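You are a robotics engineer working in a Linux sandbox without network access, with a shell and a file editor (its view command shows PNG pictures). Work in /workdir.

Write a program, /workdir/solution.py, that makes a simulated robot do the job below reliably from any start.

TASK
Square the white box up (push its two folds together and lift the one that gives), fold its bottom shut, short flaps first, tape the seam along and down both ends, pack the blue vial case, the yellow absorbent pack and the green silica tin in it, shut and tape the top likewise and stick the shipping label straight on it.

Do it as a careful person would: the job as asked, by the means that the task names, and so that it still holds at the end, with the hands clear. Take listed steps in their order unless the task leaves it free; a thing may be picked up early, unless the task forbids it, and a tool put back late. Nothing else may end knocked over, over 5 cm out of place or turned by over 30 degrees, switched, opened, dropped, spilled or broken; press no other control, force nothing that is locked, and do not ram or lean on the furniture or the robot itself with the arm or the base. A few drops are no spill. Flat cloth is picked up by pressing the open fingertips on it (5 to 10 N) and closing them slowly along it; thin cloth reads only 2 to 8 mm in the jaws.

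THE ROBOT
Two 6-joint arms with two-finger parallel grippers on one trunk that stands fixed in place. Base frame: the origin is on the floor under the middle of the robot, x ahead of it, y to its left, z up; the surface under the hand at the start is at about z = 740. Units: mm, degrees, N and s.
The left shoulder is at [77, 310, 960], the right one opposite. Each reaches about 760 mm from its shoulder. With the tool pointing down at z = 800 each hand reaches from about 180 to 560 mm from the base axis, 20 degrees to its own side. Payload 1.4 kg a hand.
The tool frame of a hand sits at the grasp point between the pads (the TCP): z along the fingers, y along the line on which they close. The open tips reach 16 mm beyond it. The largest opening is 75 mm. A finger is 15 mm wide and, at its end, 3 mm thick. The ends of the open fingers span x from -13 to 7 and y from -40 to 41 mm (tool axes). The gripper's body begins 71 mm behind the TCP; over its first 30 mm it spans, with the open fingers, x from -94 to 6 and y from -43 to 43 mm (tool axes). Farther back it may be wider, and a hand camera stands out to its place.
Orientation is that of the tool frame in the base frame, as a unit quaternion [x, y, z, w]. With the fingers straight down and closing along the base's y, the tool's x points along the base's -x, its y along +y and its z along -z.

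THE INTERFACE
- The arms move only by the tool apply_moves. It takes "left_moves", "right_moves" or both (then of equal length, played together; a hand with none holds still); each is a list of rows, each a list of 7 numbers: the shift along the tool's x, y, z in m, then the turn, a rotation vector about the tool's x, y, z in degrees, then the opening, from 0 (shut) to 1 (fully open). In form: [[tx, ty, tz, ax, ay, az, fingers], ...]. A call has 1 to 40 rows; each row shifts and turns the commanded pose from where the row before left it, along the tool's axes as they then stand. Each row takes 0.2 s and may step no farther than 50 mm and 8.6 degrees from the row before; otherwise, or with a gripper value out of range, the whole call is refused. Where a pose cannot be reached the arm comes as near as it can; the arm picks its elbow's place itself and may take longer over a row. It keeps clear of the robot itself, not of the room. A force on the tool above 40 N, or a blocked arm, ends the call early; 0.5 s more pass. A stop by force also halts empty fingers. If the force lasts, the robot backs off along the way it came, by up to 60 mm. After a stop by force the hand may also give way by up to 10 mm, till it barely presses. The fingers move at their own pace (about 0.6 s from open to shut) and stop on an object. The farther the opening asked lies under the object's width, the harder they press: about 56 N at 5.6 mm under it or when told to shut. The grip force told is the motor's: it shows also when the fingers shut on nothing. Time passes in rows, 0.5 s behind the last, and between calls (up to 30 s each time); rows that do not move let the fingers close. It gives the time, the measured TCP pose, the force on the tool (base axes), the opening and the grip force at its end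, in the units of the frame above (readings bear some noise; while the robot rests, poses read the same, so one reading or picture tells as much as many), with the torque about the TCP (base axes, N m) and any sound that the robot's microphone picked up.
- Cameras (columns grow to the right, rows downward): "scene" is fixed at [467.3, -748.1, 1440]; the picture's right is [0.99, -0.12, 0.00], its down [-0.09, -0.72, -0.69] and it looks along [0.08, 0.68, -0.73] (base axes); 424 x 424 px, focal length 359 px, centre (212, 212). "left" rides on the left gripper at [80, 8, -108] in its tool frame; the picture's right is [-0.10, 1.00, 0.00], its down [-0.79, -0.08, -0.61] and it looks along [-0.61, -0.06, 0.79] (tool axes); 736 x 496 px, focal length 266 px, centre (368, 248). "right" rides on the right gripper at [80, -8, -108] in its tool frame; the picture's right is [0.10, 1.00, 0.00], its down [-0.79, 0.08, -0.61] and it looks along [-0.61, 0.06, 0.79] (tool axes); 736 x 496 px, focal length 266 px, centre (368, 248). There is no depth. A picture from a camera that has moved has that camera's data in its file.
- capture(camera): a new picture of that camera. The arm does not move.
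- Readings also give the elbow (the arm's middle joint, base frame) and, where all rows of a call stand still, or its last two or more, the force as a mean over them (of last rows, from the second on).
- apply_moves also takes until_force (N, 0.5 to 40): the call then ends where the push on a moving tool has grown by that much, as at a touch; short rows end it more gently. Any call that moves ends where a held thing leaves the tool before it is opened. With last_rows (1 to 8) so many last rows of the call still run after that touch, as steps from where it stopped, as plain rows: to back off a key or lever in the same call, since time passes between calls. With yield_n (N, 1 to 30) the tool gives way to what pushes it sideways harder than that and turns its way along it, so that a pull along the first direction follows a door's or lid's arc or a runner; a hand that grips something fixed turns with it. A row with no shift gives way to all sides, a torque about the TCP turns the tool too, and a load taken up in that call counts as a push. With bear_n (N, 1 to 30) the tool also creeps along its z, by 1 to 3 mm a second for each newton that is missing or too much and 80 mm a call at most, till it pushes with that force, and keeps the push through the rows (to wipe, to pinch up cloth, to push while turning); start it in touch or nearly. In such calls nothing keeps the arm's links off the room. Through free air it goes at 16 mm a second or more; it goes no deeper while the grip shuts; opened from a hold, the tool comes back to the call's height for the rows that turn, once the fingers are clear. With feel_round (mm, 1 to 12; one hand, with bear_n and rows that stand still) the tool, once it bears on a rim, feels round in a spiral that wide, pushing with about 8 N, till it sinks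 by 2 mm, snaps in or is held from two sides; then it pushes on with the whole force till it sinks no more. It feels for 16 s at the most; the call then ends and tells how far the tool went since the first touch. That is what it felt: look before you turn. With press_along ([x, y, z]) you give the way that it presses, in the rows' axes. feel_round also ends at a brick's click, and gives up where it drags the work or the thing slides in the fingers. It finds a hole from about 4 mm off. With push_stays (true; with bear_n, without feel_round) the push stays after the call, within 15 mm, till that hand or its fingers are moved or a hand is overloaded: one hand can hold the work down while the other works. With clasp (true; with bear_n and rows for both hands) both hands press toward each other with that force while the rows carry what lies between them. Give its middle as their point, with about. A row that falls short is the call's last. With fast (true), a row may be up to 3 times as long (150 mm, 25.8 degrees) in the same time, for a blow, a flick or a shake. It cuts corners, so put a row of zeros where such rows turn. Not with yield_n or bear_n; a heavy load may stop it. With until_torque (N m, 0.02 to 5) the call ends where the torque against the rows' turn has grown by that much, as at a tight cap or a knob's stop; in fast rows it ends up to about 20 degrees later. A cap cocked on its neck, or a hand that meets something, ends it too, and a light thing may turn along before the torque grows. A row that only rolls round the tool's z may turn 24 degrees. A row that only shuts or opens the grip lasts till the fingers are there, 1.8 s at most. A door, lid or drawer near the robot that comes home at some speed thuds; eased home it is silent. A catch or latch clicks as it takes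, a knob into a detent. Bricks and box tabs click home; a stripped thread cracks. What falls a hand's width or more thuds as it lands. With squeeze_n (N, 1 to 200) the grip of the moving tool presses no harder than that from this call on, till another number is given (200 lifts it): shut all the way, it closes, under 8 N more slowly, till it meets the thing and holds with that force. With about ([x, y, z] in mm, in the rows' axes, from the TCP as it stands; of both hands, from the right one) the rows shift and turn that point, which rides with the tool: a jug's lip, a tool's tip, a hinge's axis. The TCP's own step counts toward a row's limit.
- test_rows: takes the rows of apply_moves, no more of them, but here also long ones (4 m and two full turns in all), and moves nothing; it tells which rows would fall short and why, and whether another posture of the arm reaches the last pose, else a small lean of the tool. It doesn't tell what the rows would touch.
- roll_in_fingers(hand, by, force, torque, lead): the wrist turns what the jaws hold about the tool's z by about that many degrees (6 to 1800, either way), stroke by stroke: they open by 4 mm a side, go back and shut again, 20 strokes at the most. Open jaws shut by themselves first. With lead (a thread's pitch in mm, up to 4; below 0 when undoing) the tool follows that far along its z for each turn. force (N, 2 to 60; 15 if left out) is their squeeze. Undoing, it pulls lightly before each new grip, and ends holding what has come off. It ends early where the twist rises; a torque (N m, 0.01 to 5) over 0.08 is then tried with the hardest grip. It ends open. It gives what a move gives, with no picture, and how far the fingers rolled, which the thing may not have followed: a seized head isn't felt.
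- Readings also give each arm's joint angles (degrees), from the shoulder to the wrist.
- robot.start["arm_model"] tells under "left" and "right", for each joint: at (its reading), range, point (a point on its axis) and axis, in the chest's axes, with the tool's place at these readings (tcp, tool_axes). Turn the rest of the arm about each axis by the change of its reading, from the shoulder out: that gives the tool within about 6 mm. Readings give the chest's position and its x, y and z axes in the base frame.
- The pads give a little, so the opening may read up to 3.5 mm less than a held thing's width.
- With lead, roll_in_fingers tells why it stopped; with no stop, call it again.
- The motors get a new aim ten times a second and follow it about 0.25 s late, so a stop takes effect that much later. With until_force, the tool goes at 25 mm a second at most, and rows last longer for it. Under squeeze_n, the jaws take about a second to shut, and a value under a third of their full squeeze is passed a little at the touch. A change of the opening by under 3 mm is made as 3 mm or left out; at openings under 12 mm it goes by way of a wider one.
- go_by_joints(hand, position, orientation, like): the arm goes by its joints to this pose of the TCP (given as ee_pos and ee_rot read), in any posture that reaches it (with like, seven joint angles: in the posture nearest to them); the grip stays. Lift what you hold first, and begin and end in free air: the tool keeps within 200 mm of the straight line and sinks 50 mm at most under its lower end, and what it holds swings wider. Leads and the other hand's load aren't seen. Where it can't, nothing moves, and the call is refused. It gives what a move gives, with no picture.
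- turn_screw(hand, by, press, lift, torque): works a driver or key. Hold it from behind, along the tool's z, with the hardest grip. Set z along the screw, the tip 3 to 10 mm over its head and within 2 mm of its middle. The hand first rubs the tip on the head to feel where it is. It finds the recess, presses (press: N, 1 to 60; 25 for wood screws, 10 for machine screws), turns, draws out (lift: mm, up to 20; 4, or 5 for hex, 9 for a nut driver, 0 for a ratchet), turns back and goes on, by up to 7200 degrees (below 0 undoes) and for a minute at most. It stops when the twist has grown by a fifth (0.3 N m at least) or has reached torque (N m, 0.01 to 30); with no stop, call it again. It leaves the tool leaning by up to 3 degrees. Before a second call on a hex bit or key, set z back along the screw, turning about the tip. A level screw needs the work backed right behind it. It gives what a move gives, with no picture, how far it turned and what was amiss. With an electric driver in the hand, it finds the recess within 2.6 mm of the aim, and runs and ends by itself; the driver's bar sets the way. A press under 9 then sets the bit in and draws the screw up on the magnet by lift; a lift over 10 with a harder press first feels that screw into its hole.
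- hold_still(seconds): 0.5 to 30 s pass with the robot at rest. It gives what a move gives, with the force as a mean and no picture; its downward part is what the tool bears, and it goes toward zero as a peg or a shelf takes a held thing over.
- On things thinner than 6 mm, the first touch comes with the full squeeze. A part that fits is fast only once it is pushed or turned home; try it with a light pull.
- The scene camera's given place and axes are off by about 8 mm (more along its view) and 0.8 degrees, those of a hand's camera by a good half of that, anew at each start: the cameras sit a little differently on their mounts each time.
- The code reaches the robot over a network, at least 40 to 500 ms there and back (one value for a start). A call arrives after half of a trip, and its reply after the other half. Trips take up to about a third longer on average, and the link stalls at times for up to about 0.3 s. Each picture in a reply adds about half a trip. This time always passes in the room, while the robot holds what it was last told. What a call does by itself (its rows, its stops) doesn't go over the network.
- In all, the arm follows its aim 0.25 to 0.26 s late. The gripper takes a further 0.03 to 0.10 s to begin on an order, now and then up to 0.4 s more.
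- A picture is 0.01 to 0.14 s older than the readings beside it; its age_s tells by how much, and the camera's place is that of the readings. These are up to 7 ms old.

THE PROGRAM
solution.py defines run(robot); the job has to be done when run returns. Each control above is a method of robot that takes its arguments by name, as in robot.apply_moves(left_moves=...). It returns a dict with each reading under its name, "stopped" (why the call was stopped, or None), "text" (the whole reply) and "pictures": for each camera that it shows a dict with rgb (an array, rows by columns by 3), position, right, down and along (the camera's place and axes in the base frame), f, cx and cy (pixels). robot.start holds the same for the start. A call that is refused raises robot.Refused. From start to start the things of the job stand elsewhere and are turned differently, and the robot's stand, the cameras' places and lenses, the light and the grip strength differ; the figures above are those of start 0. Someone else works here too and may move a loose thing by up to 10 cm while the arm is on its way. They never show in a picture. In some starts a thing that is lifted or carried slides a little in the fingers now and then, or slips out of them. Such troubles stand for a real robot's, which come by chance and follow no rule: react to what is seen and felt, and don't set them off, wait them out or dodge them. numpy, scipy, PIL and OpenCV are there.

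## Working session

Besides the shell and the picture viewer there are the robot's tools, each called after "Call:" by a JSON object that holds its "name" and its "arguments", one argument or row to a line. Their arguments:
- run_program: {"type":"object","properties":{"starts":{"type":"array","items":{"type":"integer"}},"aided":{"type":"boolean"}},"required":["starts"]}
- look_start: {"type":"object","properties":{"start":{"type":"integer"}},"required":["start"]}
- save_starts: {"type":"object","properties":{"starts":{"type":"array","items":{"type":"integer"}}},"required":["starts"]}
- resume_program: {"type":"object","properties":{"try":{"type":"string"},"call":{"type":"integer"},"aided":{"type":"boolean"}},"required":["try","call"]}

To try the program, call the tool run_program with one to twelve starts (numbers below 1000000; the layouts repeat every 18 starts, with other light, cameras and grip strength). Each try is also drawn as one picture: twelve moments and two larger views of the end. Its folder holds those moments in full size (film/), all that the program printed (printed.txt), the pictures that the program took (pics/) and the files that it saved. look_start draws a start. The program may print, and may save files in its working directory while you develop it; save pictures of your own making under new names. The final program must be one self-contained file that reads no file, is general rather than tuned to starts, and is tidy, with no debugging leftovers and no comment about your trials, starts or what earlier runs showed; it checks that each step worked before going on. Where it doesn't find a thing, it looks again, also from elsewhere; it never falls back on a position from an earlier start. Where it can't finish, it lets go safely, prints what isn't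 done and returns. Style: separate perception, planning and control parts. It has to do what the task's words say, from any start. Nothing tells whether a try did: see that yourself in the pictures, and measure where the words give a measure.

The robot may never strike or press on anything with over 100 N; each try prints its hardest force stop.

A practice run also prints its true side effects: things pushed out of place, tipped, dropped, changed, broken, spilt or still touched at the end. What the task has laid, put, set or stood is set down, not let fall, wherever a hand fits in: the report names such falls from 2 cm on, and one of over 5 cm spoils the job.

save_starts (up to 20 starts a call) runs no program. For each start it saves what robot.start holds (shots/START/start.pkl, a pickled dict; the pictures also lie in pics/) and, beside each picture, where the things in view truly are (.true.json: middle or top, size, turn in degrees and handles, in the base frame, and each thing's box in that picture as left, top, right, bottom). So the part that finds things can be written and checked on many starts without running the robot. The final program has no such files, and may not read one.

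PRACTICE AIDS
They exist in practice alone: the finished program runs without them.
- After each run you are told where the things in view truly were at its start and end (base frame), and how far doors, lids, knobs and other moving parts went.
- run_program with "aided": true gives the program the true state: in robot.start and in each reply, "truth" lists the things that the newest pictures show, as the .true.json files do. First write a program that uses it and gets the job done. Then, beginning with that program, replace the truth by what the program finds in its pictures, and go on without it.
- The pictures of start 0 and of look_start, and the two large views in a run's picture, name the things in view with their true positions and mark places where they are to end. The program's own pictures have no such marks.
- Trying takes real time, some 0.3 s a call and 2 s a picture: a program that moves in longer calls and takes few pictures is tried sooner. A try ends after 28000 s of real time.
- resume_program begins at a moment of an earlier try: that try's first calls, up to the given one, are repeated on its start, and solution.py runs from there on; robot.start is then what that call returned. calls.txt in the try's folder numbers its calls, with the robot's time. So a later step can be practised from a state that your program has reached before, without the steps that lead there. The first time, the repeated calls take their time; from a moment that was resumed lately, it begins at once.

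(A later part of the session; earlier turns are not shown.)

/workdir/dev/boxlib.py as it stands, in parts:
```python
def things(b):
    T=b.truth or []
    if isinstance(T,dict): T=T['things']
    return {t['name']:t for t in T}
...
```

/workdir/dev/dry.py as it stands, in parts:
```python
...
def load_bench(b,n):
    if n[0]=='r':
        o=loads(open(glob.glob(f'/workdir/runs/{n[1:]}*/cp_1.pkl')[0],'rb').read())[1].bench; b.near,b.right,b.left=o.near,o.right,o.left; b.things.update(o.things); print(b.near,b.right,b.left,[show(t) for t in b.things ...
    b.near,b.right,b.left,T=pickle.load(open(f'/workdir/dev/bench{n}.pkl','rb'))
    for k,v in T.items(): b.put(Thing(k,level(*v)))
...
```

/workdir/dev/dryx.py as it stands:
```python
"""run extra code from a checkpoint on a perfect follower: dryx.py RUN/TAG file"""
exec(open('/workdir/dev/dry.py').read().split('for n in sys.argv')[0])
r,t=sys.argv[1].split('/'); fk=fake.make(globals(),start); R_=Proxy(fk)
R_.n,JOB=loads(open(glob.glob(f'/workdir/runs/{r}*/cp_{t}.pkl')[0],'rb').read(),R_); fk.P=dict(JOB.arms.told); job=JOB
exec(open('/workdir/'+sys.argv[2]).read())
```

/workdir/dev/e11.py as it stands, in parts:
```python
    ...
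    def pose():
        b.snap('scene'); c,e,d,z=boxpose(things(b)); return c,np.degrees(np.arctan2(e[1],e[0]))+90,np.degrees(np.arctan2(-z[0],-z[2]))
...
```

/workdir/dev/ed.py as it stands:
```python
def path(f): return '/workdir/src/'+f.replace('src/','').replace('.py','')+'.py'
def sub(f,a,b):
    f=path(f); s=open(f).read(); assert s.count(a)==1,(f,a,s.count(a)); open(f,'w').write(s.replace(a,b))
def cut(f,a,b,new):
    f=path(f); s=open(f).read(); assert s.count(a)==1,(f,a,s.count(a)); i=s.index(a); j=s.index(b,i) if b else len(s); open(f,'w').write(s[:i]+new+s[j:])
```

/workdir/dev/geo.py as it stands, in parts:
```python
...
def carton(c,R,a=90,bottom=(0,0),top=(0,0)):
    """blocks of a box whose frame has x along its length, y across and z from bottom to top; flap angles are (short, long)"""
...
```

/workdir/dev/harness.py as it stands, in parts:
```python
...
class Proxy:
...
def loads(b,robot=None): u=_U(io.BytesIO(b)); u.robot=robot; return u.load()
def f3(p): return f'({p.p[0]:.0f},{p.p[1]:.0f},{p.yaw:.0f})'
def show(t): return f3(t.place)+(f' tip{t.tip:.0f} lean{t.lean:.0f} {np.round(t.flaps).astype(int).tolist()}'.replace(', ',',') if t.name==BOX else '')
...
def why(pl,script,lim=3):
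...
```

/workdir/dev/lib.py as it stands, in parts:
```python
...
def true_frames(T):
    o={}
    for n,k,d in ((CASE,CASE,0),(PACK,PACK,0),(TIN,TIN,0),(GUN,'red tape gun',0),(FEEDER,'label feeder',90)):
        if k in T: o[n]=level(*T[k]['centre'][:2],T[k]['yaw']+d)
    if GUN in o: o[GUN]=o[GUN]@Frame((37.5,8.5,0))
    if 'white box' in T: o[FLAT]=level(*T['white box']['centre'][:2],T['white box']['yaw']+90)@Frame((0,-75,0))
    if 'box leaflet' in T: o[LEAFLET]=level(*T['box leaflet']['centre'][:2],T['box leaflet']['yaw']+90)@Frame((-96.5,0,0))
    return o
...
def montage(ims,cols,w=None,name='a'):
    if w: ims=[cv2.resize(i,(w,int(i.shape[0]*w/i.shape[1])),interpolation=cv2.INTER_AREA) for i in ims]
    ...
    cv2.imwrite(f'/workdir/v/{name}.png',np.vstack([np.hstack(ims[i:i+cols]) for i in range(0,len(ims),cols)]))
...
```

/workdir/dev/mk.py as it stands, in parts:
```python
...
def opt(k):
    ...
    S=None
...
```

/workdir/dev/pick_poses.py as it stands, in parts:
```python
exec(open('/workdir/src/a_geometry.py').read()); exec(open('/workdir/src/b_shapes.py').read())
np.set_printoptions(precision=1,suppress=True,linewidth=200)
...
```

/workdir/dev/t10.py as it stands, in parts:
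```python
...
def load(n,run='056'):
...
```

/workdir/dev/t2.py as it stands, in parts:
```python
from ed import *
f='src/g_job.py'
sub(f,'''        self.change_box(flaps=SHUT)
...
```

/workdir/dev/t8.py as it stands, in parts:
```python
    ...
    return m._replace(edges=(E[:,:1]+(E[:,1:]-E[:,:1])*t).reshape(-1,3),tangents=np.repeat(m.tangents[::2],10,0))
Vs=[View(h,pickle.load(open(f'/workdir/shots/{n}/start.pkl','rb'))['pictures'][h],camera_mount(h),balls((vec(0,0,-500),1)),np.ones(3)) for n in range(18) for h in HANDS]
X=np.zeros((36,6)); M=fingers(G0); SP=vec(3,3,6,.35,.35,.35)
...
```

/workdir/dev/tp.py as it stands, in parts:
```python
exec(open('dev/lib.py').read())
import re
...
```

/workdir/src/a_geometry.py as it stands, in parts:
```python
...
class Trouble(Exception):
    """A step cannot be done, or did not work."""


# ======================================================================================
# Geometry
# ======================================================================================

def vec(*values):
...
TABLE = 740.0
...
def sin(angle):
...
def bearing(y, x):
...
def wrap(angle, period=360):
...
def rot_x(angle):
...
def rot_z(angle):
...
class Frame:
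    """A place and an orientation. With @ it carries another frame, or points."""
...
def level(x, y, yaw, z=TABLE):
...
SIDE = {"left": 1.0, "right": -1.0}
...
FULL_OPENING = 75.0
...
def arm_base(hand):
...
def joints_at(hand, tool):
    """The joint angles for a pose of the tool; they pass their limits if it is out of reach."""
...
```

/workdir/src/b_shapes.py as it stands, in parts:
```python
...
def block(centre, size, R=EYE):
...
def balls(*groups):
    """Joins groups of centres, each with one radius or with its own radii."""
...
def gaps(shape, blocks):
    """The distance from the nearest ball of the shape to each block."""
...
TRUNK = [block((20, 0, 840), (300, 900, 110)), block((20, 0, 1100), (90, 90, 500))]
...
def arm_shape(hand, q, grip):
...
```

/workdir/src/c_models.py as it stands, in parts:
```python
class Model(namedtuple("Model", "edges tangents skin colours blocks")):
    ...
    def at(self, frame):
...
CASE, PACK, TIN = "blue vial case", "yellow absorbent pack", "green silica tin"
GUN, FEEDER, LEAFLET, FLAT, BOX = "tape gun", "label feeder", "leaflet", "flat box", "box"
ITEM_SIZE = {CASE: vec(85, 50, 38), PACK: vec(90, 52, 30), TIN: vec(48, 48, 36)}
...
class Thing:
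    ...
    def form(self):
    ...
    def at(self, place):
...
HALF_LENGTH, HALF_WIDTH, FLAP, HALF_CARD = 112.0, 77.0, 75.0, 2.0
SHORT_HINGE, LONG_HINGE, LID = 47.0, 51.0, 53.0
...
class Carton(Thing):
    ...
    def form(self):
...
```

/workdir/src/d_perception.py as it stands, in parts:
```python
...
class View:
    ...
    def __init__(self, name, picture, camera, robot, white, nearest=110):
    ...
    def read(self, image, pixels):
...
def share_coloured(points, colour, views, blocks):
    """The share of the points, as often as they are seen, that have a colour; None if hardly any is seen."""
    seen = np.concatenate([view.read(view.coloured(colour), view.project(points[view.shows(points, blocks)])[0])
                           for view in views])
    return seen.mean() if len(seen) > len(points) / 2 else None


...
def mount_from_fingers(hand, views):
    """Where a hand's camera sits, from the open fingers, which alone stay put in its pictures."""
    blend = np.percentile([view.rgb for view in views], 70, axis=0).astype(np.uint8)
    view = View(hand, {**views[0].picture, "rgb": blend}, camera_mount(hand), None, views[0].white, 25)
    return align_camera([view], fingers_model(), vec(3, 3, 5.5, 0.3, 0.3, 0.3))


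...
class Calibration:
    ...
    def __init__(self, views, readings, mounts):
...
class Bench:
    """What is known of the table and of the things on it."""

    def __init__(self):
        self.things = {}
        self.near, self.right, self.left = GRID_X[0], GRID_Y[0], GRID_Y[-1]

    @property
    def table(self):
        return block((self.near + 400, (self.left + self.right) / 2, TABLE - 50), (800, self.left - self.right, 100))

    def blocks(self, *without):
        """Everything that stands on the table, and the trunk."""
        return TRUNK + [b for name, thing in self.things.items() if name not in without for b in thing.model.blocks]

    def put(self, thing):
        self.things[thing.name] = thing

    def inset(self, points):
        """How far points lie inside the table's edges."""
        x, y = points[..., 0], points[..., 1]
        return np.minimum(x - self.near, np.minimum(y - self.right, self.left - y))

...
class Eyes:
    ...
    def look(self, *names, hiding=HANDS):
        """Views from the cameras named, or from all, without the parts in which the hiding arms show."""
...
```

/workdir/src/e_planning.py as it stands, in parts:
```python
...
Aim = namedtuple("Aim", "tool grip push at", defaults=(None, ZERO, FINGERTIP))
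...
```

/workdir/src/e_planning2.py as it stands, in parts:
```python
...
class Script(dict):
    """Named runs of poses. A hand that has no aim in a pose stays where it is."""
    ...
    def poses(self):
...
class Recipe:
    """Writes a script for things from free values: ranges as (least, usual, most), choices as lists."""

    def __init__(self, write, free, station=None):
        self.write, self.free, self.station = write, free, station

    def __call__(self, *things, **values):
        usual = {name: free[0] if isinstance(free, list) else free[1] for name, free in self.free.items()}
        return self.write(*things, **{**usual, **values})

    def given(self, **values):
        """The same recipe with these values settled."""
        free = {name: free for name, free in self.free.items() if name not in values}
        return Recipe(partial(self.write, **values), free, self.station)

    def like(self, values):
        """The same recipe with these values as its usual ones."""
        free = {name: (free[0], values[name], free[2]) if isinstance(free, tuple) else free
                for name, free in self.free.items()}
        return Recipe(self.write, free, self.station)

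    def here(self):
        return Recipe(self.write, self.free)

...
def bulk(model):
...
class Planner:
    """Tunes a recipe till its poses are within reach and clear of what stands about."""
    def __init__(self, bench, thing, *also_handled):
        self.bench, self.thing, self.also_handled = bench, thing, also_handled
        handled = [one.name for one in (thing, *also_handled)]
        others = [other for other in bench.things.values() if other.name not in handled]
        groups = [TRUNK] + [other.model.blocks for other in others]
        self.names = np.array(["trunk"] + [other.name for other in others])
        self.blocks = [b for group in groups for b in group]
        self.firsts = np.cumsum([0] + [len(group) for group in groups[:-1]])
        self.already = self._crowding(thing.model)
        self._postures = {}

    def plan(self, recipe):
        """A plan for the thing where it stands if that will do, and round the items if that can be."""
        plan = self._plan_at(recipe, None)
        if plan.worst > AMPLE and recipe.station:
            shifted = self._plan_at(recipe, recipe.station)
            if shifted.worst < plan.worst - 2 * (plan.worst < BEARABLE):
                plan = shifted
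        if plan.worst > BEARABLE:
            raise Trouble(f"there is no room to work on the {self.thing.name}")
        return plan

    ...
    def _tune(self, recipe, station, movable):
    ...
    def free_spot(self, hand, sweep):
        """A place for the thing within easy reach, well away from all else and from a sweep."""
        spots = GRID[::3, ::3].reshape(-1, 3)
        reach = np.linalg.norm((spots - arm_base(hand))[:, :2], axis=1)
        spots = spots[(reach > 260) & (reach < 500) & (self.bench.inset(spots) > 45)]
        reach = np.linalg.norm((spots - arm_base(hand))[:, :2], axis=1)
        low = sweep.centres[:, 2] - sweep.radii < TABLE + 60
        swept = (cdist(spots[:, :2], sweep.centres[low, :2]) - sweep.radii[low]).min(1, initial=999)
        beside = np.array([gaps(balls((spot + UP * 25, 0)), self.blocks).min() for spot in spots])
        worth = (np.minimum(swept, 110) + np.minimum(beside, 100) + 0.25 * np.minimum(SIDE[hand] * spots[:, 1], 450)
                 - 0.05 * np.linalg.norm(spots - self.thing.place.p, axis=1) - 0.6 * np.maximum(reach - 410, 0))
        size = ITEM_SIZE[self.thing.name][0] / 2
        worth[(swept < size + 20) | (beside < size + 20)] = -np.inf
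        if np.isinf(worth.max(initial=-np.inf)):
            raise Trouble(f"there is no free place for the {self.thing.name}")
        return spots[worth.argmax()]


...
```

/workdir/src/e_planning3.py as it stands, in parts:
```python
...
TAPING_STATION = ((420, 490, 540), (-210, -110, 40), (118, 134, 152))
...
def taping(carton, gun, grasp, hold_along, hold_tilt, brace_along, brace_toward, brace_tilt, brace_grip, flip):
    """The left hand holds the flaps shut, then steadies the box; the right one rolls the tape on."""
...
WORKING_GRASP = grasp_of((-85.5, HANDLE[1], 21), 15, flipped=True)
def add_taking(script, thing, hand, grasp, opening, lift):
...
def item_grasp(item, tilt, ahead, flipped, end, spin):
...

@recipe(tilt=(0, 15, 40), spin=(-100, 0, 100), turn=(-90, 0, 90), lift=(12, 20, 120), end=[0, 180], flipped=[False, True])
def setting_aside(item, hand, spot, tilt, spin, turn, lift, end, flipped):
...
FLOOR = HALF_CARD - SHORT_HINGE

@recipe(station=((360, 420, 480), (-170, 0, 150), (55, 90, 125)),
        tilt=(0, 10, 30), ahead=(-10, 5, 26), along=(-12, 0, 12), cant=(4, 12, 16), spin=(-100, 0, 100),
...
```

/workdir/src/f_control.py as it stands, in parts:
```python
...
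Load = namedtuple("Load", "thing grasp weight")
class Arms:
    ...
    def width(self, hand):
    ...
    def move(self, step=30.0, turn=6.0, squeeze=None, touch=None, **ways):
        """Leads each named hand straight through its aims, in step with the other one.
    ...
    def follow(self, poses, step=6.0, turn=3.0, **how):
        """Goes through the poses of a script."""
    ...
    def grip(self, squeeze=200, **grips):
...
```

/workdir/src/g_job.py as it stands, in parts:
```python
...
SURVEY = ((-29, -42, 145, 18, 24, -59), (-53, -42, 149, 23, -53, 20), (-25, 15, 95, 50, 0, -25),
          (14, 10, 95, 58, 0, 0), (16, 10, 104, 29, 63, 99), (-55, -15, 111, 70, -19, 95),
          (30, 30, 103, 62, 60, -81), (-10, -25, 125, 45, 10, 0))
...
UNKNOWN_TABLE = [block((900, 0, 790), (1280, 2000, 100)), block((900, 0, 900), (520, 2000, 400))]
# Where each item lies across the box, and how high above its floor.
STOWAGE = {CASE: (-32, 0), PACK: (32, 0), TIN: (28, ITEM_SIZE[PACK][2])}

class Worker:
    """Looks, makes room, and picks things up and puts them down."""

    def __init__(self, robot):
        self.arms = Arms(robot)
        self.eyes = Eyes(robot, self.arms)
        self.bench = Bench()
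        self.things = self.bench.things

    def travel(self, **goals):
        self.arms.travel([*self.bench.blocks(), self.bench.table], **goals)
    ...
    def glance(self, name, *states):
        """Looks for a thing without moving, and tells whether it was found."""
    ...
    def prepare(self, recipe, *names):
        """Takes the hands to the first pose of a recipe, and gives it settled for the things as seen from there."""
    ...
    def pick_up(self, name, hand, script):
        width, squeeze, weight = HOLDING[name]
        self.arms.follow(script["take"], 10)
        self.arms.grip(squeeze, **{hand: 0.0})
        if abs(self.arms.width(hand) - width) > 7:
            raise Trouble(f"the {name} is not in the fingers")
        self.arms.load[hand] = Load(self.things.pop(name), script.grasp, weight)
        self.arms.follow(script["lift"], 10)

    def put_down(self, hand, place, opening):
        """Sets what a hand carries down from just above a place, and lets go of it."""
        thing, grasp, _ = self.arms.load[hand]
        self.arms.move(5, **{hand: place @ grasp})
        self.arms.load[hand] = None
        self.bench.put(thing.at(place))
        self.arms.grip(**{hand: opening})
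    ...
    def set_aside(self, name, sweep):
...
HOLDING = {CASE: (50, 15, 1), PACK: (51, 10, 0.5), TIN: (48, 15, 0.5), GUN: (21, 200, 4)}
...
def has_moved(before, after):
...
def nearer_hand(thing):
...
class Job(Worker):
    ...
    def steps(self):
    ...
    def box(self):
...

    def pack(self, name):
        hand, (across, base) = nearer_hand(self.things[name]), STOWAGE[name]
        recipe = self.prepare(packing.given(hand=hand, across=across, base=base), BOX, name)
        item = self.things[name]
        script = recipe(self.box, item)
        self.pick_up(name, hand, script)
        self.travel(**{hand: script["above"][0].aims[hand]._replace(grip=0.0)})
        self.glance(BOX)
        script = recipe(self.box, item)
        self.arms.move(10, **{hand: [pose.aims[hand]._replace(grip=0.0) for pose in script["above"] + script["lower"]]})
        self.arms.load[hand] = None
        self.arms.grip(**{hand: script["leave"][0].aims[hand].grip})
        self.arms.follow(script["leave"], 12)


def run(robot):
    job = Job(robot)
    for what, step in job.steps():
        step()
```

```bash
cd /workdir && cut -c1-130 runs/084_start4/moves.txt | grep -v "travel\|prepare"; python dev/vl.py 084 324 332 354 362 -w 480 -c l -k 4; ls runs/084_start4/film
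```

```text
326 pick_up 8r | l at [429 474 753] off [-0.3 -1.4 2.2] 0d ask [0 0 0] push [0 0 -4] F [0 0 1] w 75.0
327 pick_up 2r | l at [429 474 753] off [-0.5 -1.5 0.8] 0d ask [0 0 0] push [0 0 -1] F [-1 -1 1] w 50.1
328 pick_up 6r | l at [429 474 813] off [-1. -1.8 -2.1] 0d ask [0 0 0] push [0 0 5] F [-1 -1 -3] w 50.1
329 pack 40r | l at [406 -35 957] off [0. -1.8 0.7] 1d ask [0 0 0] push [1 0 0] F [-4 4 -3] w 50.1
333 pack 21r | l at [438 -35 766] off [-1.3 -0.3 3.9] 0d ask [0 0 0] push [2 0 -5] F [-2 2 4] w 50.1
334 pack 2r | l at [438 -35 766] off [-1.2 -0.7 1.2] 0d ask [0 0 0] push [1 0 -2] F [1 -2 1] w 56.9
335 pack 18r | l at [406 -36 957] off [-0.4 -1. 0.4] 0d ask [0 0 0] push [0 0 0] F [0 2 -2] w 56.9
341 shift 6r | l at [394 100 815] off [-2. -1.4 2.5] 0d ask [0 0 0] push [2 -4 -5] F [-1 0 1] w 0.0 | r at [397 -128 815] off [-3.
342 shift 31r | l at [371 246 815] off [4. -4.9 5.9] 2d ask [3 -7 0] push [3 -7 -3] F [0 3 0] w 0.0 | r at [461 37 815] off [-10.8
343 shift 8r | l at [361 269 823] off [-0.9 -0.8 0.8] 1d ask [0 0 0] push [1 -2 -2] F [0 0 -2] w 0.0 | r at [471 14 823] off [-2.6
356 pick_up 8r | l at [365 598 746] off [-3.1 -13.1 4. ] 3d ask [0 0 0] push [1 4 -12] F [-4 -11 6] w 74.8
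357 pick_up 2r | l at [365 598 746] off [0. -12.2 3.4] 3d ask [0 0 0] push [0 4 -10] F [-1 -8 3] w 52.3
358 pick_up 6r | l at [365 598 806] off [-6.9 -16. -2.6] 4d ask [0 0 0] push [1 4 0] F [1 -5 -4] w 52.3
359 pack 36r | l at [442 113 949] off [0.9 -0.1 2. ] 1d ask [0 0 0] push [0 -1 -3] F [-4 2 -3] w 52.3
364 pack 21r | l at [402 100 758] off [6.1 1. 37.1] 1d ask [0 0 0] push [0 0 0] F [0 -1 3] w 52.3
00_496s.png
01_526s.png
02_595s.png
03_627s.png
04_669s.png
05_718s.png
06_725s.png
07_764s.png
08_778s.png
09_787s.png
10_806s.png
11_813s.png
```

View /workdir/v/a.png

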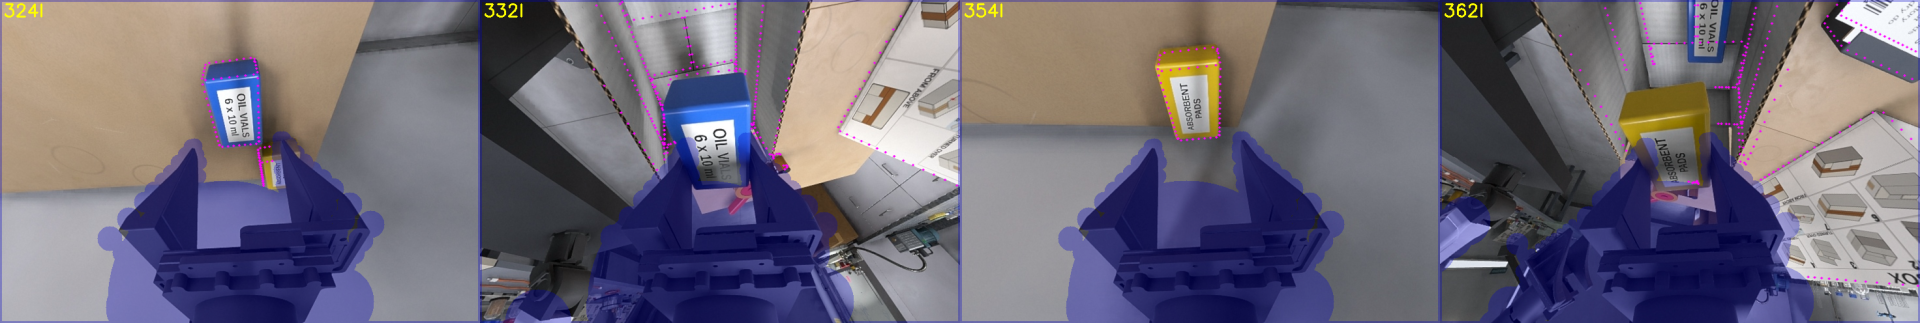

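```bash
cd /workdir && ls shots | tr '\n' ' '; cat > dev/t.py <<'EOF'
exec(open('dev/lib.py').read())
ims=[]
for n in range(18):
    try: s=pickle.load(open(f'shots/{n}/start.pkl','rb'))
    except Exception: continue
    p=s['pictures']['scene']; im=p['rgb'][:,:,::-1].copy(); cv2.putText(im,f"{n} {np.round(p['position']).astype(int)}",(5,30),0,0.9,(0,255,255),2); ims.append(im)
montage(ims,6,300)
print([int((arm_shape('left',vec(*q),1.0).centres[:,1]+arm_shape('left',vec(*q),1.0).radii).max()) for q in SURVEY])
import os
for n in range(18):
    if os.path.exists(f'dev/bench{n}.pkl'): print(n,[int(x) for x in pickle.load(open(f'dev/bench{n}.pkl','rb'))[:3]],end='; ')
EOF
python dev/t.py
```

```text
0 1 10 11 12 13 14 15 16 17 2 3 4 5 6 7 8 9 [423, 473, 332, 463, 449, 387, 541, 363]
1 [365, -575, 675]; 4 [315, -620, 630]; 8 [260, -560, 690]; 13 [305, -460, 785]; 14 [270, -615, 635]; 
```

View /workdir/v/a.png

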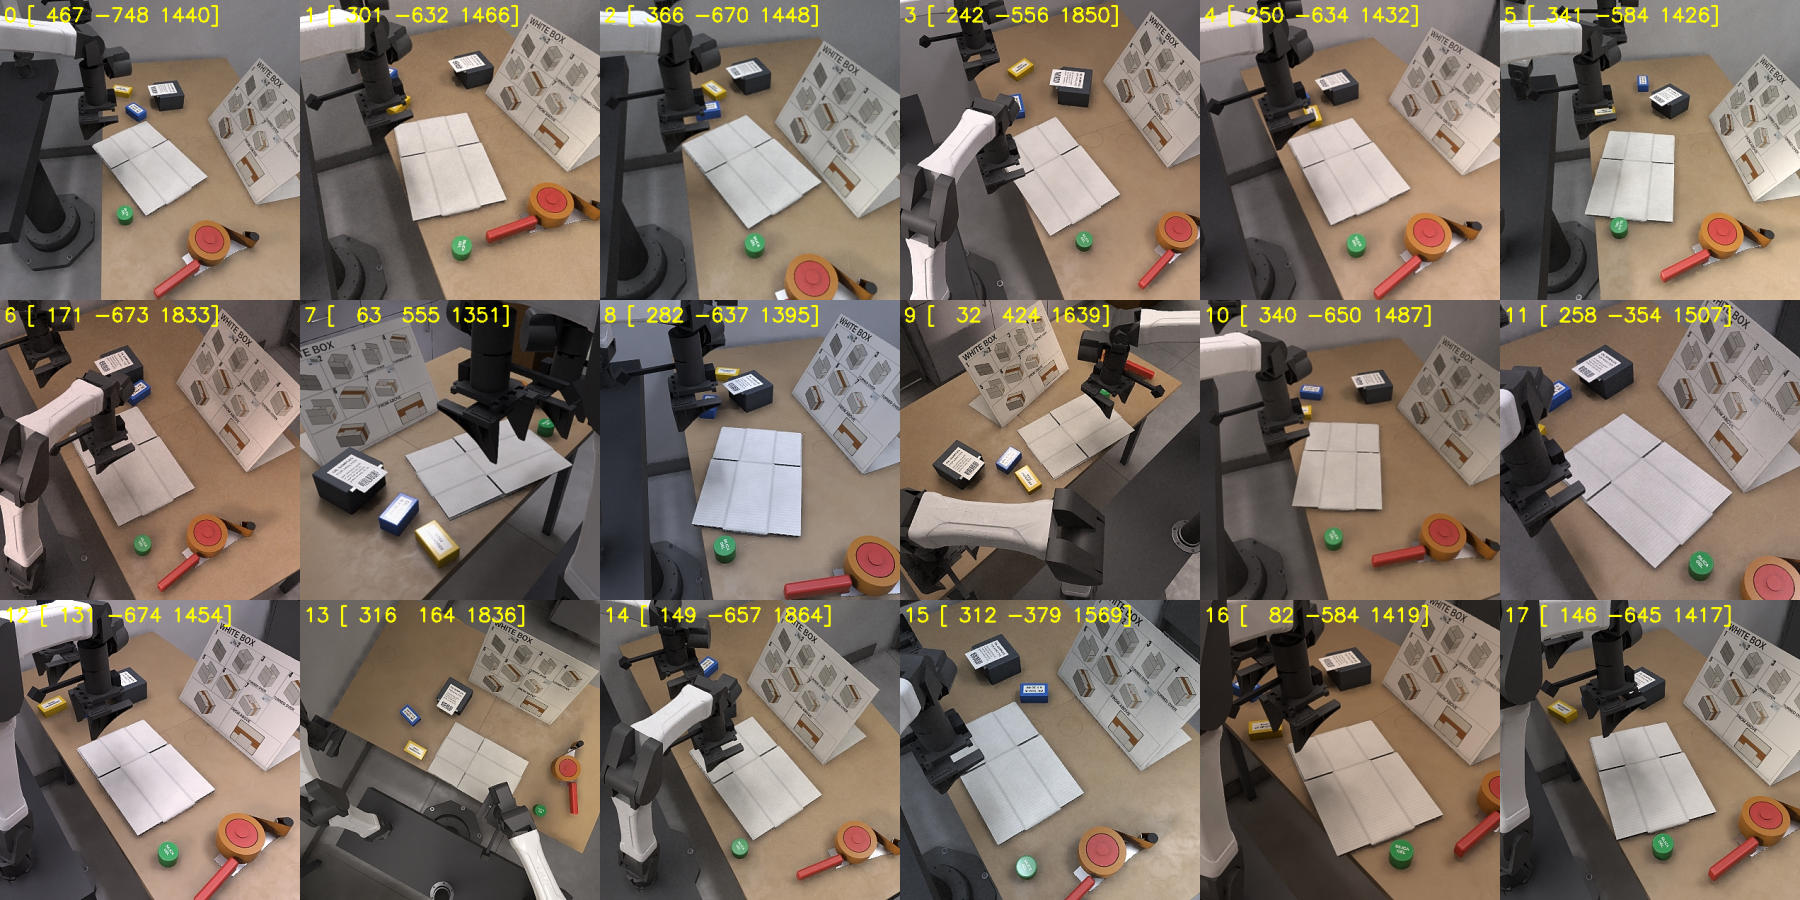

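```bash
cd /workdir && cat > dev/t.py <<'EOF'
exec(open('dev/lib.py').read())
import json,os
L={}
for n in range(18):
    T={}
    for f in glob.glob(f'shots/{n}/pics/*.true.json')+glob.glob(f'shots/{n}/*.true.json'):
        t=json.load(open(f)); t=t['things'] if isinstance(t,dict) else t
        for x in t: T[x['name']]=x
    F=true_frames(T); L[n]={k:(f.p[0],f.p[1],f.yaw) for k,f in F.items()}; o=f'{n:2d}'
    for k in (CASE,PACK,TIN,FEEDER,GUN,FLAT):
        if k not in F: o+=' '+k[-4:]+' --'; continue
        f=F[k]; d=f.p-arm_base('left' if f.p[1]>0 else 'right'); o+=f" {k[-4:]}{f3(f)}"+(f"r{np.hypot(*d[:2]):.0f}/{abs(wrap(f.yaw-bearing(d[1],d[0]),180)):.0f}" if k in (CASE,PACK) else '')
    print(o)
pickle.dump(L,open('dev/layouts.pkl','wb'))
EOF
python dev/t.py; ls dev/*.pkl
```

```text
 0 case(515,113,126)r492/32 pack(463,281,157)r403/20  tin(442,-369,-77) eder --  gun --  box(529,-154,28)
 1 case(455,375,42)r402/31 pack(450,214,-142)r399/50  tin(444,-349,-124) eder --  gun --  box(511,-70,-8)
 2 case(423,171,1)r385/21 pack(462,286,118)r402/60  tin(464,-350,-80) eder --  gun --  box(508,-82,23)
 3 case(466,339,81)r408/76 pack(543,507,-157)r525/0  tin(482,-202,-80) eder(685,333,-31)  gun --  box(492,52,10)
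 4 case(490,277,91)r431/86 pack(490,149,-100)r456/81  tin(400,-365,-90) eder(641,240,0)  gun --  box(495,-100,0)
 5 case(534,458,82)r500/64 pack(338,268,180)r280/7  tin(335,-242,-113) eder(614,275,30)  gun --  box --
 6 case(594,175,-166)r548/27 pack(339,218,116)r291/48  tin(350,-315,-90) eder(591,290,0)  gun(514,-381,10)  box --
 7 case(489,252,105)r432/69 pack(377,250,-12)r321/3  tin(418,-256,-96) eder(636,268,10)  gun --  box(465,-33,-19)
 8 case(363,235,-110)r310/82 pack(465,427,-24)r424/41  tin(313,-289,-86) eder(510,263,18)  gun --  box --
 9 case(522,163,-77)r482/60 pack(420,164,-8)r385/13  tin(500,-321,-121) eder --  gun --  box(456,-104,-10)
10 case(511,359,153)r455/34 pack(439,251,165)r382/8  tin(420,-279,-77) eder --  gun --  box --
11 case(495,439,-166)r457/4 pack(380,366,-58)r327/70  tin(520,-168,-86) eder(652,427,10)  gun --  box(535,83,10)
12 case(428,196,84)r382/80 pack(333,262,-173)r276/15  tin(350,-415,-90) eder --  gun --  box(445,-150,0)
13 case(506,449,71)r470/53 pack(381,355,88)r326/78  tin(397,-228,-85) eder --  gun(608,-250,27)  box(443,83,-2)
14 case(514,340,24)r456/19 pack(352,200,-90)r309/71  tin(313,-320,-84) eder(472,172,-9)  gun --  box(464,-118,7)
15 case(632,219,148)r578/24 pack(339,291,-93)r279/89  tin(350,-215,-90) eder --  gun --  box(445,50,0)
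16 case(437,341,-73)r379/79 pack(385,146,150)r360/5  tin(390,-367,-58) eder --  gun --  box --
17 case(435,223,-177)r383/15 pack(318,228,-69)r268/53  tin(348,-351,-92) eder --  gun --  box --
dev/bench1.pkl
dev/bench13.pkl
dev/bench14.pkl
dev/bench4.pkl
dev/bench8.pkl
dev/calfree.pkl
dev/calmatch.pkl
dev/calposes.pkl
dev/layouts.pkl
dev/truecams.pkl
```

```bash
cd /workdir && cat > dev/t.py <<'EOF'
from ed import *
f='src/e_planning3.py'
cut(f,'''@recipe(station=((360, 420, 480), (-170, 0, 150)''',None,'''# Where each item lies across the box, and how high above its floor. All keep to the middle of its
# length, where the short flaps can swing down past them.
STOWAGE = {CASE: (-38, 0), PACK: (38, 0), TIN: (33, ITEM_SIZE[PACK][2])}


def stowed(carton, name):
    across, base = STOWAGE[name]
    return Thing(name, carton.frame @ level(0, across, 0, FLOOR + base))


@recipe(station=((360, 420, 480), (-170, 0, 150), (55, 90, 125)),
        tilt=(0, 10, 30), ahead=(-10, 5, 20), along=(-7, 0, 7), cant=(13, 15, 17), spin=(-100, 0, 100),
        end=[0, 180], flipped=[False, True])
def packing(carton, item, hand, tilt, ahead, along, cant, spin, end, flipped):
    """An item goes in lengthwise, canted so that the body of the hand stays in the middle of the box."""
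    script, width, (across, base) = Script(), ITEM_SIZE[item.name][1], STOWAGE[item.name]
    grasp = item_grasp(item, tilt, ahead, flipped, end, spin)
    add_taking(script, item, hand, grasp, 1.0, 60)
    heading = spin - item.place.yaw if item.name == TIN else end
    R = rot_x(np.sign(across) * cant) @ rot_z(90 + 90 * SIDE[hand] - heading)

    def add(name, height, share, play):
        place = Frame((along, across * share, FLOOR + base + width / 2 * sin(cant) + height), R)
        script.add(name, carton.model, share == 1,
                   **{hand: Aim(carton.frame @ place @ grasp, (width + play) / FULL_OPENING)})

    clear = LONG_HINGE + FLAP + 14 - FLOOR - base
    add("above", clear, 0, 0)
    for height, share in ((95 - base, 0.45), (50 - base, 1), (0, 1)):
        add("lower", height, share, 0)
    for height, share in ((30, 1), (105 - base, 0.45), (clear, 0)):
        add("leave", height, share, 9)
    return script
''')
sub(f,'@recipe(tilt=(0, 15, 40), spin','@recipe(tilt=(0, 15, 55), spin')
f='src/g_job.py'
cut(f,'# Where each item lies across','\n\nclass Worker','')
cut(f,'    def pack(self, name):','\n\ndef run(robot)','''    def pack(self, name):
        try:
            recipe = self.prepare(packing.given(hand=nearer_hand(self.things[name])), BOX, name)
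        except NoRoom:
            self.set_aside(name, bulk(self.box.model))
            recipe = self.prepare(packing.given(hand=nearer_hand(self.things[name])), BOX, name)
        item, before = self.things[name], self.box
        hand, script = recipe.values["hand"], recipe(before, item)
        self.pick_up(name, hand, script)
        self.travel(**{hand: script["above"][0].aims[hand]._replace(grip=0.0)})
        self.check_hold(hand)
        if not self.glance(BOX) or has_moved(before, self.box):
            raise Trouble("the box has been moved")
        script = recipe(self.box, item)
        way_in = [pose.aims[hand]._replace(grip=0.0) for pose in script["above"] + script["lower"]]
        self.arms.move(10, **{hand: way_in[:-1]})
        self.arms.move(5, **{hand: way_in[-1]})
        self.arms.load[hand] = None
        self.arms.grip(**{hand: script["leave"][0].aims[hand].grip})
        self.arms.follow(script["leave"], 12)
        print(name, self.lies_in_box(name))

    def lies_in_box(self, name):
        """Whether the item's colour shows on the floor of the box, about where it was put."""
        model = stowed(self.box, name).model
        return share_coloured(model.skin, model.colours[0], self.eyes.look(), [*self.bench.blocks(), *model.blocks])
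''')
sub(f,'''        if abs(self.arms.width(hand) - width) > 7:
            raise Trouble(f"the {name} is not in the fingers")
        self.arms.load[hand] = Load(self.things.pop(name), script.grasp, weight)
        self.arms.follow(script["lift"], 10)
''','''        if abs(self.arms.width(hand) - width) > 7:
            raise Trouble(f"the {name} is not in the fingers")
        self.arms.load[hand] = Load(self.things.pop(name), script.grasp, weight)
        self.arms.follow(script["lift"], 10)
        self.check_hold(hand)

    def check_hold(self, hand):
        name = self.arms.load[hand].thing.name
        if abs(self.arms.width(hand) - HOLDING[name][0]) > 7:
            raise Trouble(f"the {name} has slipped from the fingers")
''')
f='src/e_planning2.py'
sub(f,'''    def __init__(self, write, free, station=None):
        self.write, self.free, self.station = write, free, station
''','''    def __init__(self, write, free, station=None, values=()):
        self.write, self.free, self.station, self.values = write, free, station, dict(values)
''')
sub(f,'return self.write(*things, **{**usual, **values})','return self.write(*things, **{**usual, **self.values, **values})')
sub(f,'return Recipe(partial(self.write, **values), free, self.station)','return Recipe(self.write, free, self.station, {**self.values, **values})')
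sub(f,'''        return Recipe(self.write, free, self.station)

    def here(self):
        return Recipe(self.write, self.free)''','''        return Recipe(self.write, free, self.station, self.values)

    def here(self):
        return Recipe(self.write, self.free, None, self.values)''')
sub(f,'''raise Trouble(f"there is no room to work''','''raise NoRoom(f"there is no room to work''')
sub(f,'''groups = [TRUNK] + [other''','''groups = [bench.fixtures] + [other''')
sub(f,'''np.array(["trunk"] +''','''np.array(["fixtures"] +''')
sub(f,'''(self.bench.inset(spots) > 45)]''','''(self.bench.inset(spots) > 45) & (spots[:, 1] < self.bench.left - 130)]''')
sub('src/a_geometry.py','''    """A step cannot be done, or did not work."""
''','''    """A step cannot be done, or did not work."""


class NoRoom(Trouble):
    """No way of doing a step is within reach and clear of all else."""
''')
f='src/d_perception.py'
sub(f,'''    def blocks(self, *without):
        """Everything that stands on the table, and the trunk."""
        return TRUNK + [''','''    @property
    def fixtures(self):
        """The trunk, and the wall that may stand at the table's left edge."""
        return [*TRUNK, block((self.near + 200, self.left + 90, TABLE + 400), (1400, 200, 1000))]

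    def blocks(self, *without):
        """Everything that stands on the table or about it."""
        return self.fixtures + [''')
EOF
PYTHONPATH=dev python dev/t.py; cat > dev/x1.py <<'EOF'
for k in (6,7,8):
    print('==',k); job.steps()[k][1]()
EOF
OMP_NUM_THREADS=1 python dev/dryx.py 083/6 dev/x1.py 2>&1 | cut -c1-170 | tail -50
```

```text
== 6
 packing  w0.2 0s  
blue vial case 1
== 7
 FAIL packing (420,84,106) body1@leave7=13 xtures/3@ready0=17
 setting_aside  w5.2 1s  xtures/0@take1=5
   here (409,-11,90) marg1@lower5=17 body1@lower6=10
 packing ->(442,143,125) w1.3 2s  
 shifting  w0.2 1s  
 packing  w1.3 0s  
yellow absorbent pack 1
== 8
   here (442,143,125) marg1@above3=106 body1@lower6=22 xtures/0@lower6=15
 packing ->(402,-170,83) w6.4 2s  marg1@above3=6 body1@lower6=4
 shifting  w0.8 1s  
 packing  w6.4 2s  marg1@above3=6 body1@lower6=4
green silica tin 1
```

```bash
cd /workdir && sed -i 's/TIN: (33, ITEM_SIZE\[PACK\]\[2\])/TIN: (-34, ITEM_SIZE[CASE][2])/' src/e_planning3.py && OMP_NUM_THREADS=1 python dev/dryx.py 083/6 dev/x1.py 2>&1 | cut -c1-170 | tail -5;  python dev/mk.py 6 10 -s 083/6
```

```text
   here (442,143,125) marg1@above3=23 body1@lower5=13
 packing ->(420,-0,90) w1.2 1s  
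 shifting  w1.4 1s  
 packing  w1.2 0s  
green silica tin 1
083_start4 ['== 6 call 320']
```

Call:
{"name": "resume_program", "arguments": {
  "try": "runs/083_start4",
  "call": 320,
  "aided": true
}}

```text
start 4: the program ran to its end; ended at 957 s after 121 calls; force stops 0; side effects: none; picture: runs/085_start4/film.png
truly, at the start (base frame, mm): white box middle [495.0, -25.0, 742.0], turned -90.0 degrees; blue vial case middle [490.0, 277.0, 759.0], turned 91.0 degrees; white box inside top [450.0, -25.0, 818.0], turned -90.0 degrees; yellow absorbent pack middle [490.0, 149.0, 755.0], turned -100.0 degrees; green silica tin middle [400.0, -365.0, 758.0], turned -90.0 degrees; shipping label middle [615.0, 240.0, 815.0], turned -90.0 degrees; white box back bottom flap middle [406.0, -175.0, 751.0], turned to 0.0 degrees (shut 90.0, open 0.0); white box right bottom flap middle [410.0, -210.0, 744.0], turned to -0.0 degrees (shut 90.0, open 0.0); white box front bottom flap middle [406.0, -25.0, 742.0], turned to 0.0 degrees (shut 90.0, open 0.0); white box left bottom flap middle [410.0, 10.0, 748.0], turned to 0.0 degrees (shut 90.0, open 0.0); white box back wall middle [495.0, -175.0, 751.0], turned to 178.0 degrees (shut 90.0, open 0.0); white box left wall middle [495.0, 10.0, 748.0], turned to 2.0 degrees (shut 90.0, open 0.0); white box right wall middle [495.0, -210.0, 744.0], turned to 2.0 degrees (shut 90.0, open 0.0); label feeder middle [641.0, 240.0, 777.0], turned -90.0 degrees; white box left top flap middle [580.0, 10.0, 748.0], turned to 0.0 degrees (shut 90.0, open 0.0); white box back top flap middle [584.0, -175.0, 751.0], turned to 0.0 degrees (shut 90.0, open 0.0)
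truly, at the end (base frame, mm): white box middle [496.0, -4.0, 792.0], turned -92.0 degrees; blue vial case middle [463.0, -1.0, 766.0], turned -84.0 degrees; yellow absorbent pack middle [383.0, -6.0, 762.0], turned 90.0 degrees; green silica tin middle [445.0, 2.0, 803.0], turned 12.0 degrees; shipping label middle [615.0, 240.0, 815.0], turned -90.0 degrees; white box left top flap middle [424.0, 71.0, 842.0], turned to 86.1 degrees (shut 90.0, open 0.0); white box right top flap middle [415.0, -77.0, 840.0], turned to 88.5 degrees (shut 90.0, open 0.0); white box front top flap middle [495.0, -4.0, 881.0], turned to 1.7 degrees (shut 90.0, open 0.0); white box back top flap middle [343.0, -2.0, 881.0], turned to 0.4 degrees (shut 90.0, open 0.0); white box left wall middle [424.0, 109.0, 792.0], turned to 88.0 degrees (shut 90.0, open 0.0); white box right wall middle [415.0, -115.0, 792.0], turned to 88.0 degrees (shut 90.0, open 0.0); white box back wall middle [343.0, -2.0, 792.0], turned to 92.0 degrees (shut 90.0, open 0.0); white box left bottom flap middle [424.0, 70.0, 745.0], turned to 89.7 degrees (shut 90.0, open 0.0); white box right bottom flap middle [415.0, -77.0, 745.0], turned to 89.7 degrees (shut 90.0, open 0.0); label feeder middle [641.0, 240.0, 777.0], turned -90.0 degrees; red tape gun middle [499.0, -457.0, 769.0], turned 59.0 degrees
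truly, parts that move: white box back bottom flap turns from 90 (shut) to 0 (open) degrees: 0 at the start, 0 to 90.2 on the way, 90.1 at the end; white box right bottom flap turns from 90 (shut) to 0 (open) degrees: -0 at the start, -0 to 89.9 on the way, 89.7 at the end; white box front bottom flap turns from 90 (shut) to 0 (open) degrees: 0 at the start, 0 to 90.2 on the way, 90.1 at the end; white box left bottom flap turns from 90 (shut) to 0 (open) degrees: 0 at the start, 0 to 89.9 on the way, 89.7 at the end; white box back wall turns from 90 (shut) to 0 (open) degrees: 178 at the start, 92 to 178 on the way, 92 at the end; white box left wall turns from 90 (shut) to 0 (open) degrees: 2 at the start, 2 to 88 on the way, 88 at the end; white box right wall turns from 90 (shut) to 0 (open) degrees: 2 at the start, 2 to 88 on the way, 88 at the end; white box left top flap turns from 90 (shut) to 0 (open) degrees: 0 at the start, -1.9 to 152.1 on the way, 86.1 at the end
== 6 call 320 t=0
   pack the blue vial case
 packing  w0.2 0s  
  [324] t pack (370,572,-83) T (382,564,-84) z755 0s
  [324] l case (429,456,-88) T (440,450,92) z759 0s
  [332] box (409,-13,90) tip0 lean0 [0,0,0,0] T (408,-18,89) z792 tip0 wall88 rb90 bb90 fb90 1s
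blue vial case 0.42857142857142855
== 7 call 339 t=754
   pack the yellow absorbent pack
 FAIL packing (427,102,107) body1@lower5=12 xtures/3@ready0=11
 setting_aside  w2.9 0s  
  [343] t pack (373,570,-83) T (382,564,-84) z755 0s
  [354] t pack (368,484,-81) T (375,481,-82) z755 0s
 packing ->(442,143,125) w1.3 2s  
 shifting  w0.2 1s  
  [358] box (409,-13,89) tip0 lean0 [0,0,0,0] T (408,-17,89) z792 tip0 wall88 rb90 bb90 fb90 lb90 1s
  [365] box (439,140,117) tip0 lean0 [0,0,0,0] T (435,133,117) z792 tip0 wall88 rb90 bb90 fb90 lb90 1s
 packing  w2.9 0s  
  [369] t pack (363,488,-82) T (375,481,-82) z755 0s
  [377] box (432,133,117) tip0 lean0 [0,0,0,0] T (435,133,117) z792 tip0 wall88 rb90 bb90 fb90 1s
yellow absorbent pack None
== 8 call 384 t=842
   pack the green silica tin
 packing ->(420,-0,90) w1.2 1s  
 shifting  w0.5 1s  
  [388] box (429,137,116) tip0 lean0 [0,0,0,0] T (429,132,117) z792 tip0 wall88 rb90 bb90 fb90 1s
  [395] box (420,1,89) tip0 lean0 [0,0,0,0] T (415,-3,90) z792 tip0 wall88 rb90 bb90 fb90 lb90 1s
 packing  w1.2 0s  
  [399] ca tin (407,-364,0) T (400,-365,-90) z758 0s
  [407] box (418,3,90) tip0 lean0 [0,0,0,0] T (415,-3,90) z792 tip0 wall88 bb90 fb90 lb90 1s
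green silica tin 0.5981308411214953
== 9 call 414 t=894
   fold the top's short flaps in
 folding_short  w4.0 2s  arms@fold8=4
 bending  w1.2 0s  
  [418] box (417,4,91) tip0 lean0 [0,0,0,0] T (415,-3,90) z792 tip0 wall88 bb90 fb90 lb90 1s
 bending  w1.2 0s  
  [426] box (417,4,90) tip0 lean0 [21,0,0,0] T (416,-0,89) z792 tip0 wall88 rb90 lt17 fb90 lb90 1s
 folding_short  w4.0 0s  arms@fold8=4
  [434] box (420,-0,89) tip0 lean0 [14,17,0,0] T (420,-3,88) z792 tip0 wall88 rt17 rb90 lt17 lb90 1s
  [441] box (420,1,89) tip0 lean0 [82,82,0,0] T (420,-3,88) z792 tip0 wall88 rt88 rb90 lt86 lb90 3s
== 10 call 441 t=956
```

```bash
cd /workdir && python dev/vl.py 085 339 384 414 -w 420 -n
```

```text
(no output)
```

View /workdir/v/a.png

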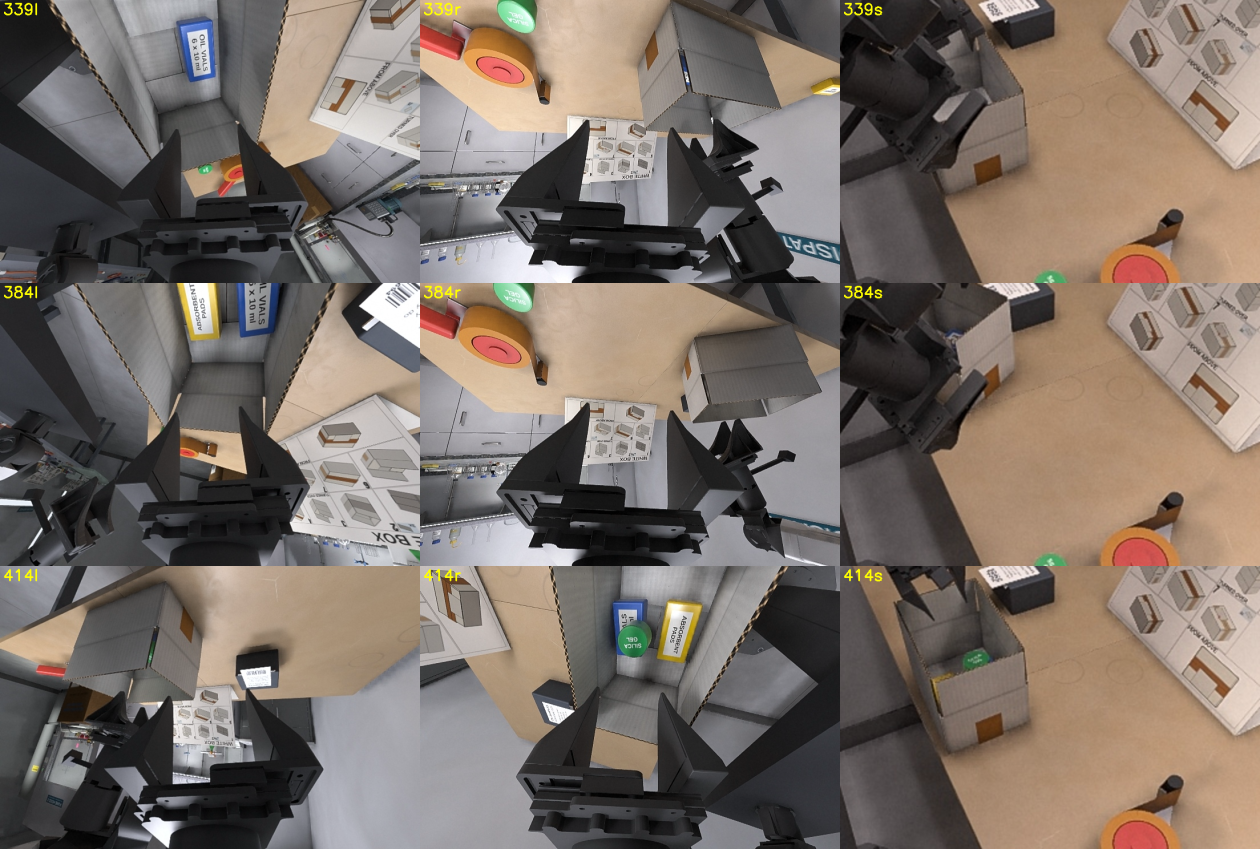

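```bash
cd /workdir && cat > dev/t.py <<'EOF'
from ed import *
f='src/g_job.py'
cut(f,'        print(name, self.lies_in_box(name))','\n\ndef run(robot)','''        floor = self.box.frame @ vec(*product(range(-100, 101, 5), range(-70, 71, 5), [FLOOR + 40]))
        if (share_coloured(floor, item.form.colours[0], self.eyes.look(hand), ()) or 0) < 0.005:
            raise Trouble(f"the {name} is not to be seen in the box")
''')
f='src/e_planning3.py'
cut(f,'def stowed(','@recipe(station=((360','')
sub(f,'TIN: (-34,','TIN: (-38,')
sub('src/d_perception.py','len(seen) > len(points) / 2','len(seen) > len(points) / 3')
EOF
PYTHONPATH=dev python dev/t.py; cat > dev/t.py <<'EOF'
exec(open('dev/lib.py').read())
n,job=loads(open('runs/085_start4/cp_10.pkl','rb').read(),Proxy.__new__(Proxy))
gun=job.things[GUN]; print(show(job.box),job.bench.near)
pl=Planner(job.bench,job.box,gun)
for st in [TAPING_STATION,((420,540,600),(-260,-160,40),(118,140,165)),((420,540,600),(-260,-60,40),(110,125,165)),((420,500,600),(-300,-230,40),(110,125,165))]:
    rec=taping.given(grasp=WORKING_GRASP); t=time.time(); p=pl._tune(rec,st,()); print(f3(p.place),round(p.worst,1),[round(float(v),1) for k,v in p.values.items()],why(pl,p.script,1.5),round(time.time()-t))
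print(TRUNK)
EOF
OMP_NUM_THREADS=1 python dev/t.py | cut -c1-300 | head -5
```

```text
(420,1,89) tip0 lean0 [90,90,0,0] 315
(506,-144,134) 6.6 [67.2, 35.4, 56.5, 120.0, 61.7, 0.7, 0.0] arms@finish24=2 held@finish21=6 xtures/0@finish27=7 12
(515,-176,131) 6.1 [61.5, 37.4, 60.8, 126.9, 65.1, 0.6, 0.0] arms@finish24=2 held@finish21=5 xtures/0@finish27=6 8
(517,-141,133) 6.5 [73.7, 31.5, 62.0, 122.4, 71.2, 0.6, 180.0] marg2@brace15=2 held@finish21=2 xtures/0@finish27=6 9
(500,-158,130) 6.6 [70.1, 33.4, 59.0, 123.3, 69.0, 0.6, 180.0] arms@finish24=3 held@finish21=3 xtures/0@finish27=7 9
```

```bash
cd /workdir && cat > dev/t.py <<'EOF'
exec(open('dev/lib.py').read())
n,job=loads(open('runs/085_start4/cp_10.pkl','rb').read(),Proxy.__new__(Proxy))
gun=job.things[GUN]
pl=Planner(job.bench,job.box,gun)
rec=taping.given(grasp=WORKING_GRASP,**dict(zip(taping.free,[73.7, 31.5, 62.0, 122.4, 71.2, 0.6, 180.0])))
for p in [(517,-141,133),(530,-141,133),(550,-141,133),(530,-141,125),(530,-141,141),(540,-170,133),(540,-110,133)]:
    s=rec(job.box.at(level(*p)),gun); print(p,why(pl,s,1.5))
s=rec(job.box.at(level(517,-141,133)),gun)
for k in (24,25,26,27,28,29):
    a=s.poses[k].aims['right']; q=joints_at('right',a.tool); sh=arm_shape('right',q,0); g=np.array([gaps(balls((c,r)),TRUNK[:1])[0] for c,r in zip(*sh)]); i=g.argmin(); print(k,q.round(),g[i].round(),sh.centres[i].round(),sh.radii[i])
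EOF
OMP_NUM_THREADS=1 python dev/t.py | cut -c1-300; python - <<'EOF'
import pickle,cv2,numpy as np
ims=[pickle.load(open(f'/workdir/shots/{n}/start.pkl','rb'))['pictures']['scene']['rgb'][:,:,::-1] for n in (13,0,9)]
cv2.imwrite('/workdir/v/a.png',np.clip((np.hstack(ims)/255.)**0.6*255,0,255).astype(np.uint8))
EOF
```

```text
(517, -141, 133) held@finish21=2 xtures/0@finish27=6
(530, -141, 133) marg1@ready0=20 marg2@brace16=21 arms@finish24=2 held@finish21=2 xtures/0@finish27=5
(550, -141, 133) marg1@ready0=34 marg2@brace16=37 arms@finish27=3 held@finish21=6 xtures/1@brace18=7
(530, -141, 125) marg1@leave31=62 marg2@brace16=74 arms@finish27=12 held@finish26=27 xtures/1@brace18=18
(530, -141, 141) marg1@ready0=51 marg2@hold1=51 held@finish21=2 xtures/0@finish27=7
(540, -170, 133) marg1@ready0=34 marg2@hold1=34 held@finish21=3 xtures/1@brace18=4
(540, -110, 133) marg1@ready0=20 marg2@brace16=31 arms@finish25=8 held@finish21=3 xtures/1@brace18=4
24 [ 71.  15. 133. -49.  41. -54.] 73.0 [ 169.   20. 1004.] 36.0
25 [ 71.  19. 135. -54.  41. -54.] 53.0 [169.  20. 984.] 36.0
26 [ 70.  19. 136. -54.  40. -55.] 53.0 [175.  14. 984.] 36.0
27 [ 70.  28. 137. -66.  40. -55.] 7.0 [175.  14. 938.] 36.0
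28 [ 51.   4. 139. -40.  15. -27.] 77.0 [  75. -282. 1020.] 48.0
29 [ 54.   4. 139. -39.  19. -26.] 77.0 [  74. -280. 1020.] 48.0
```

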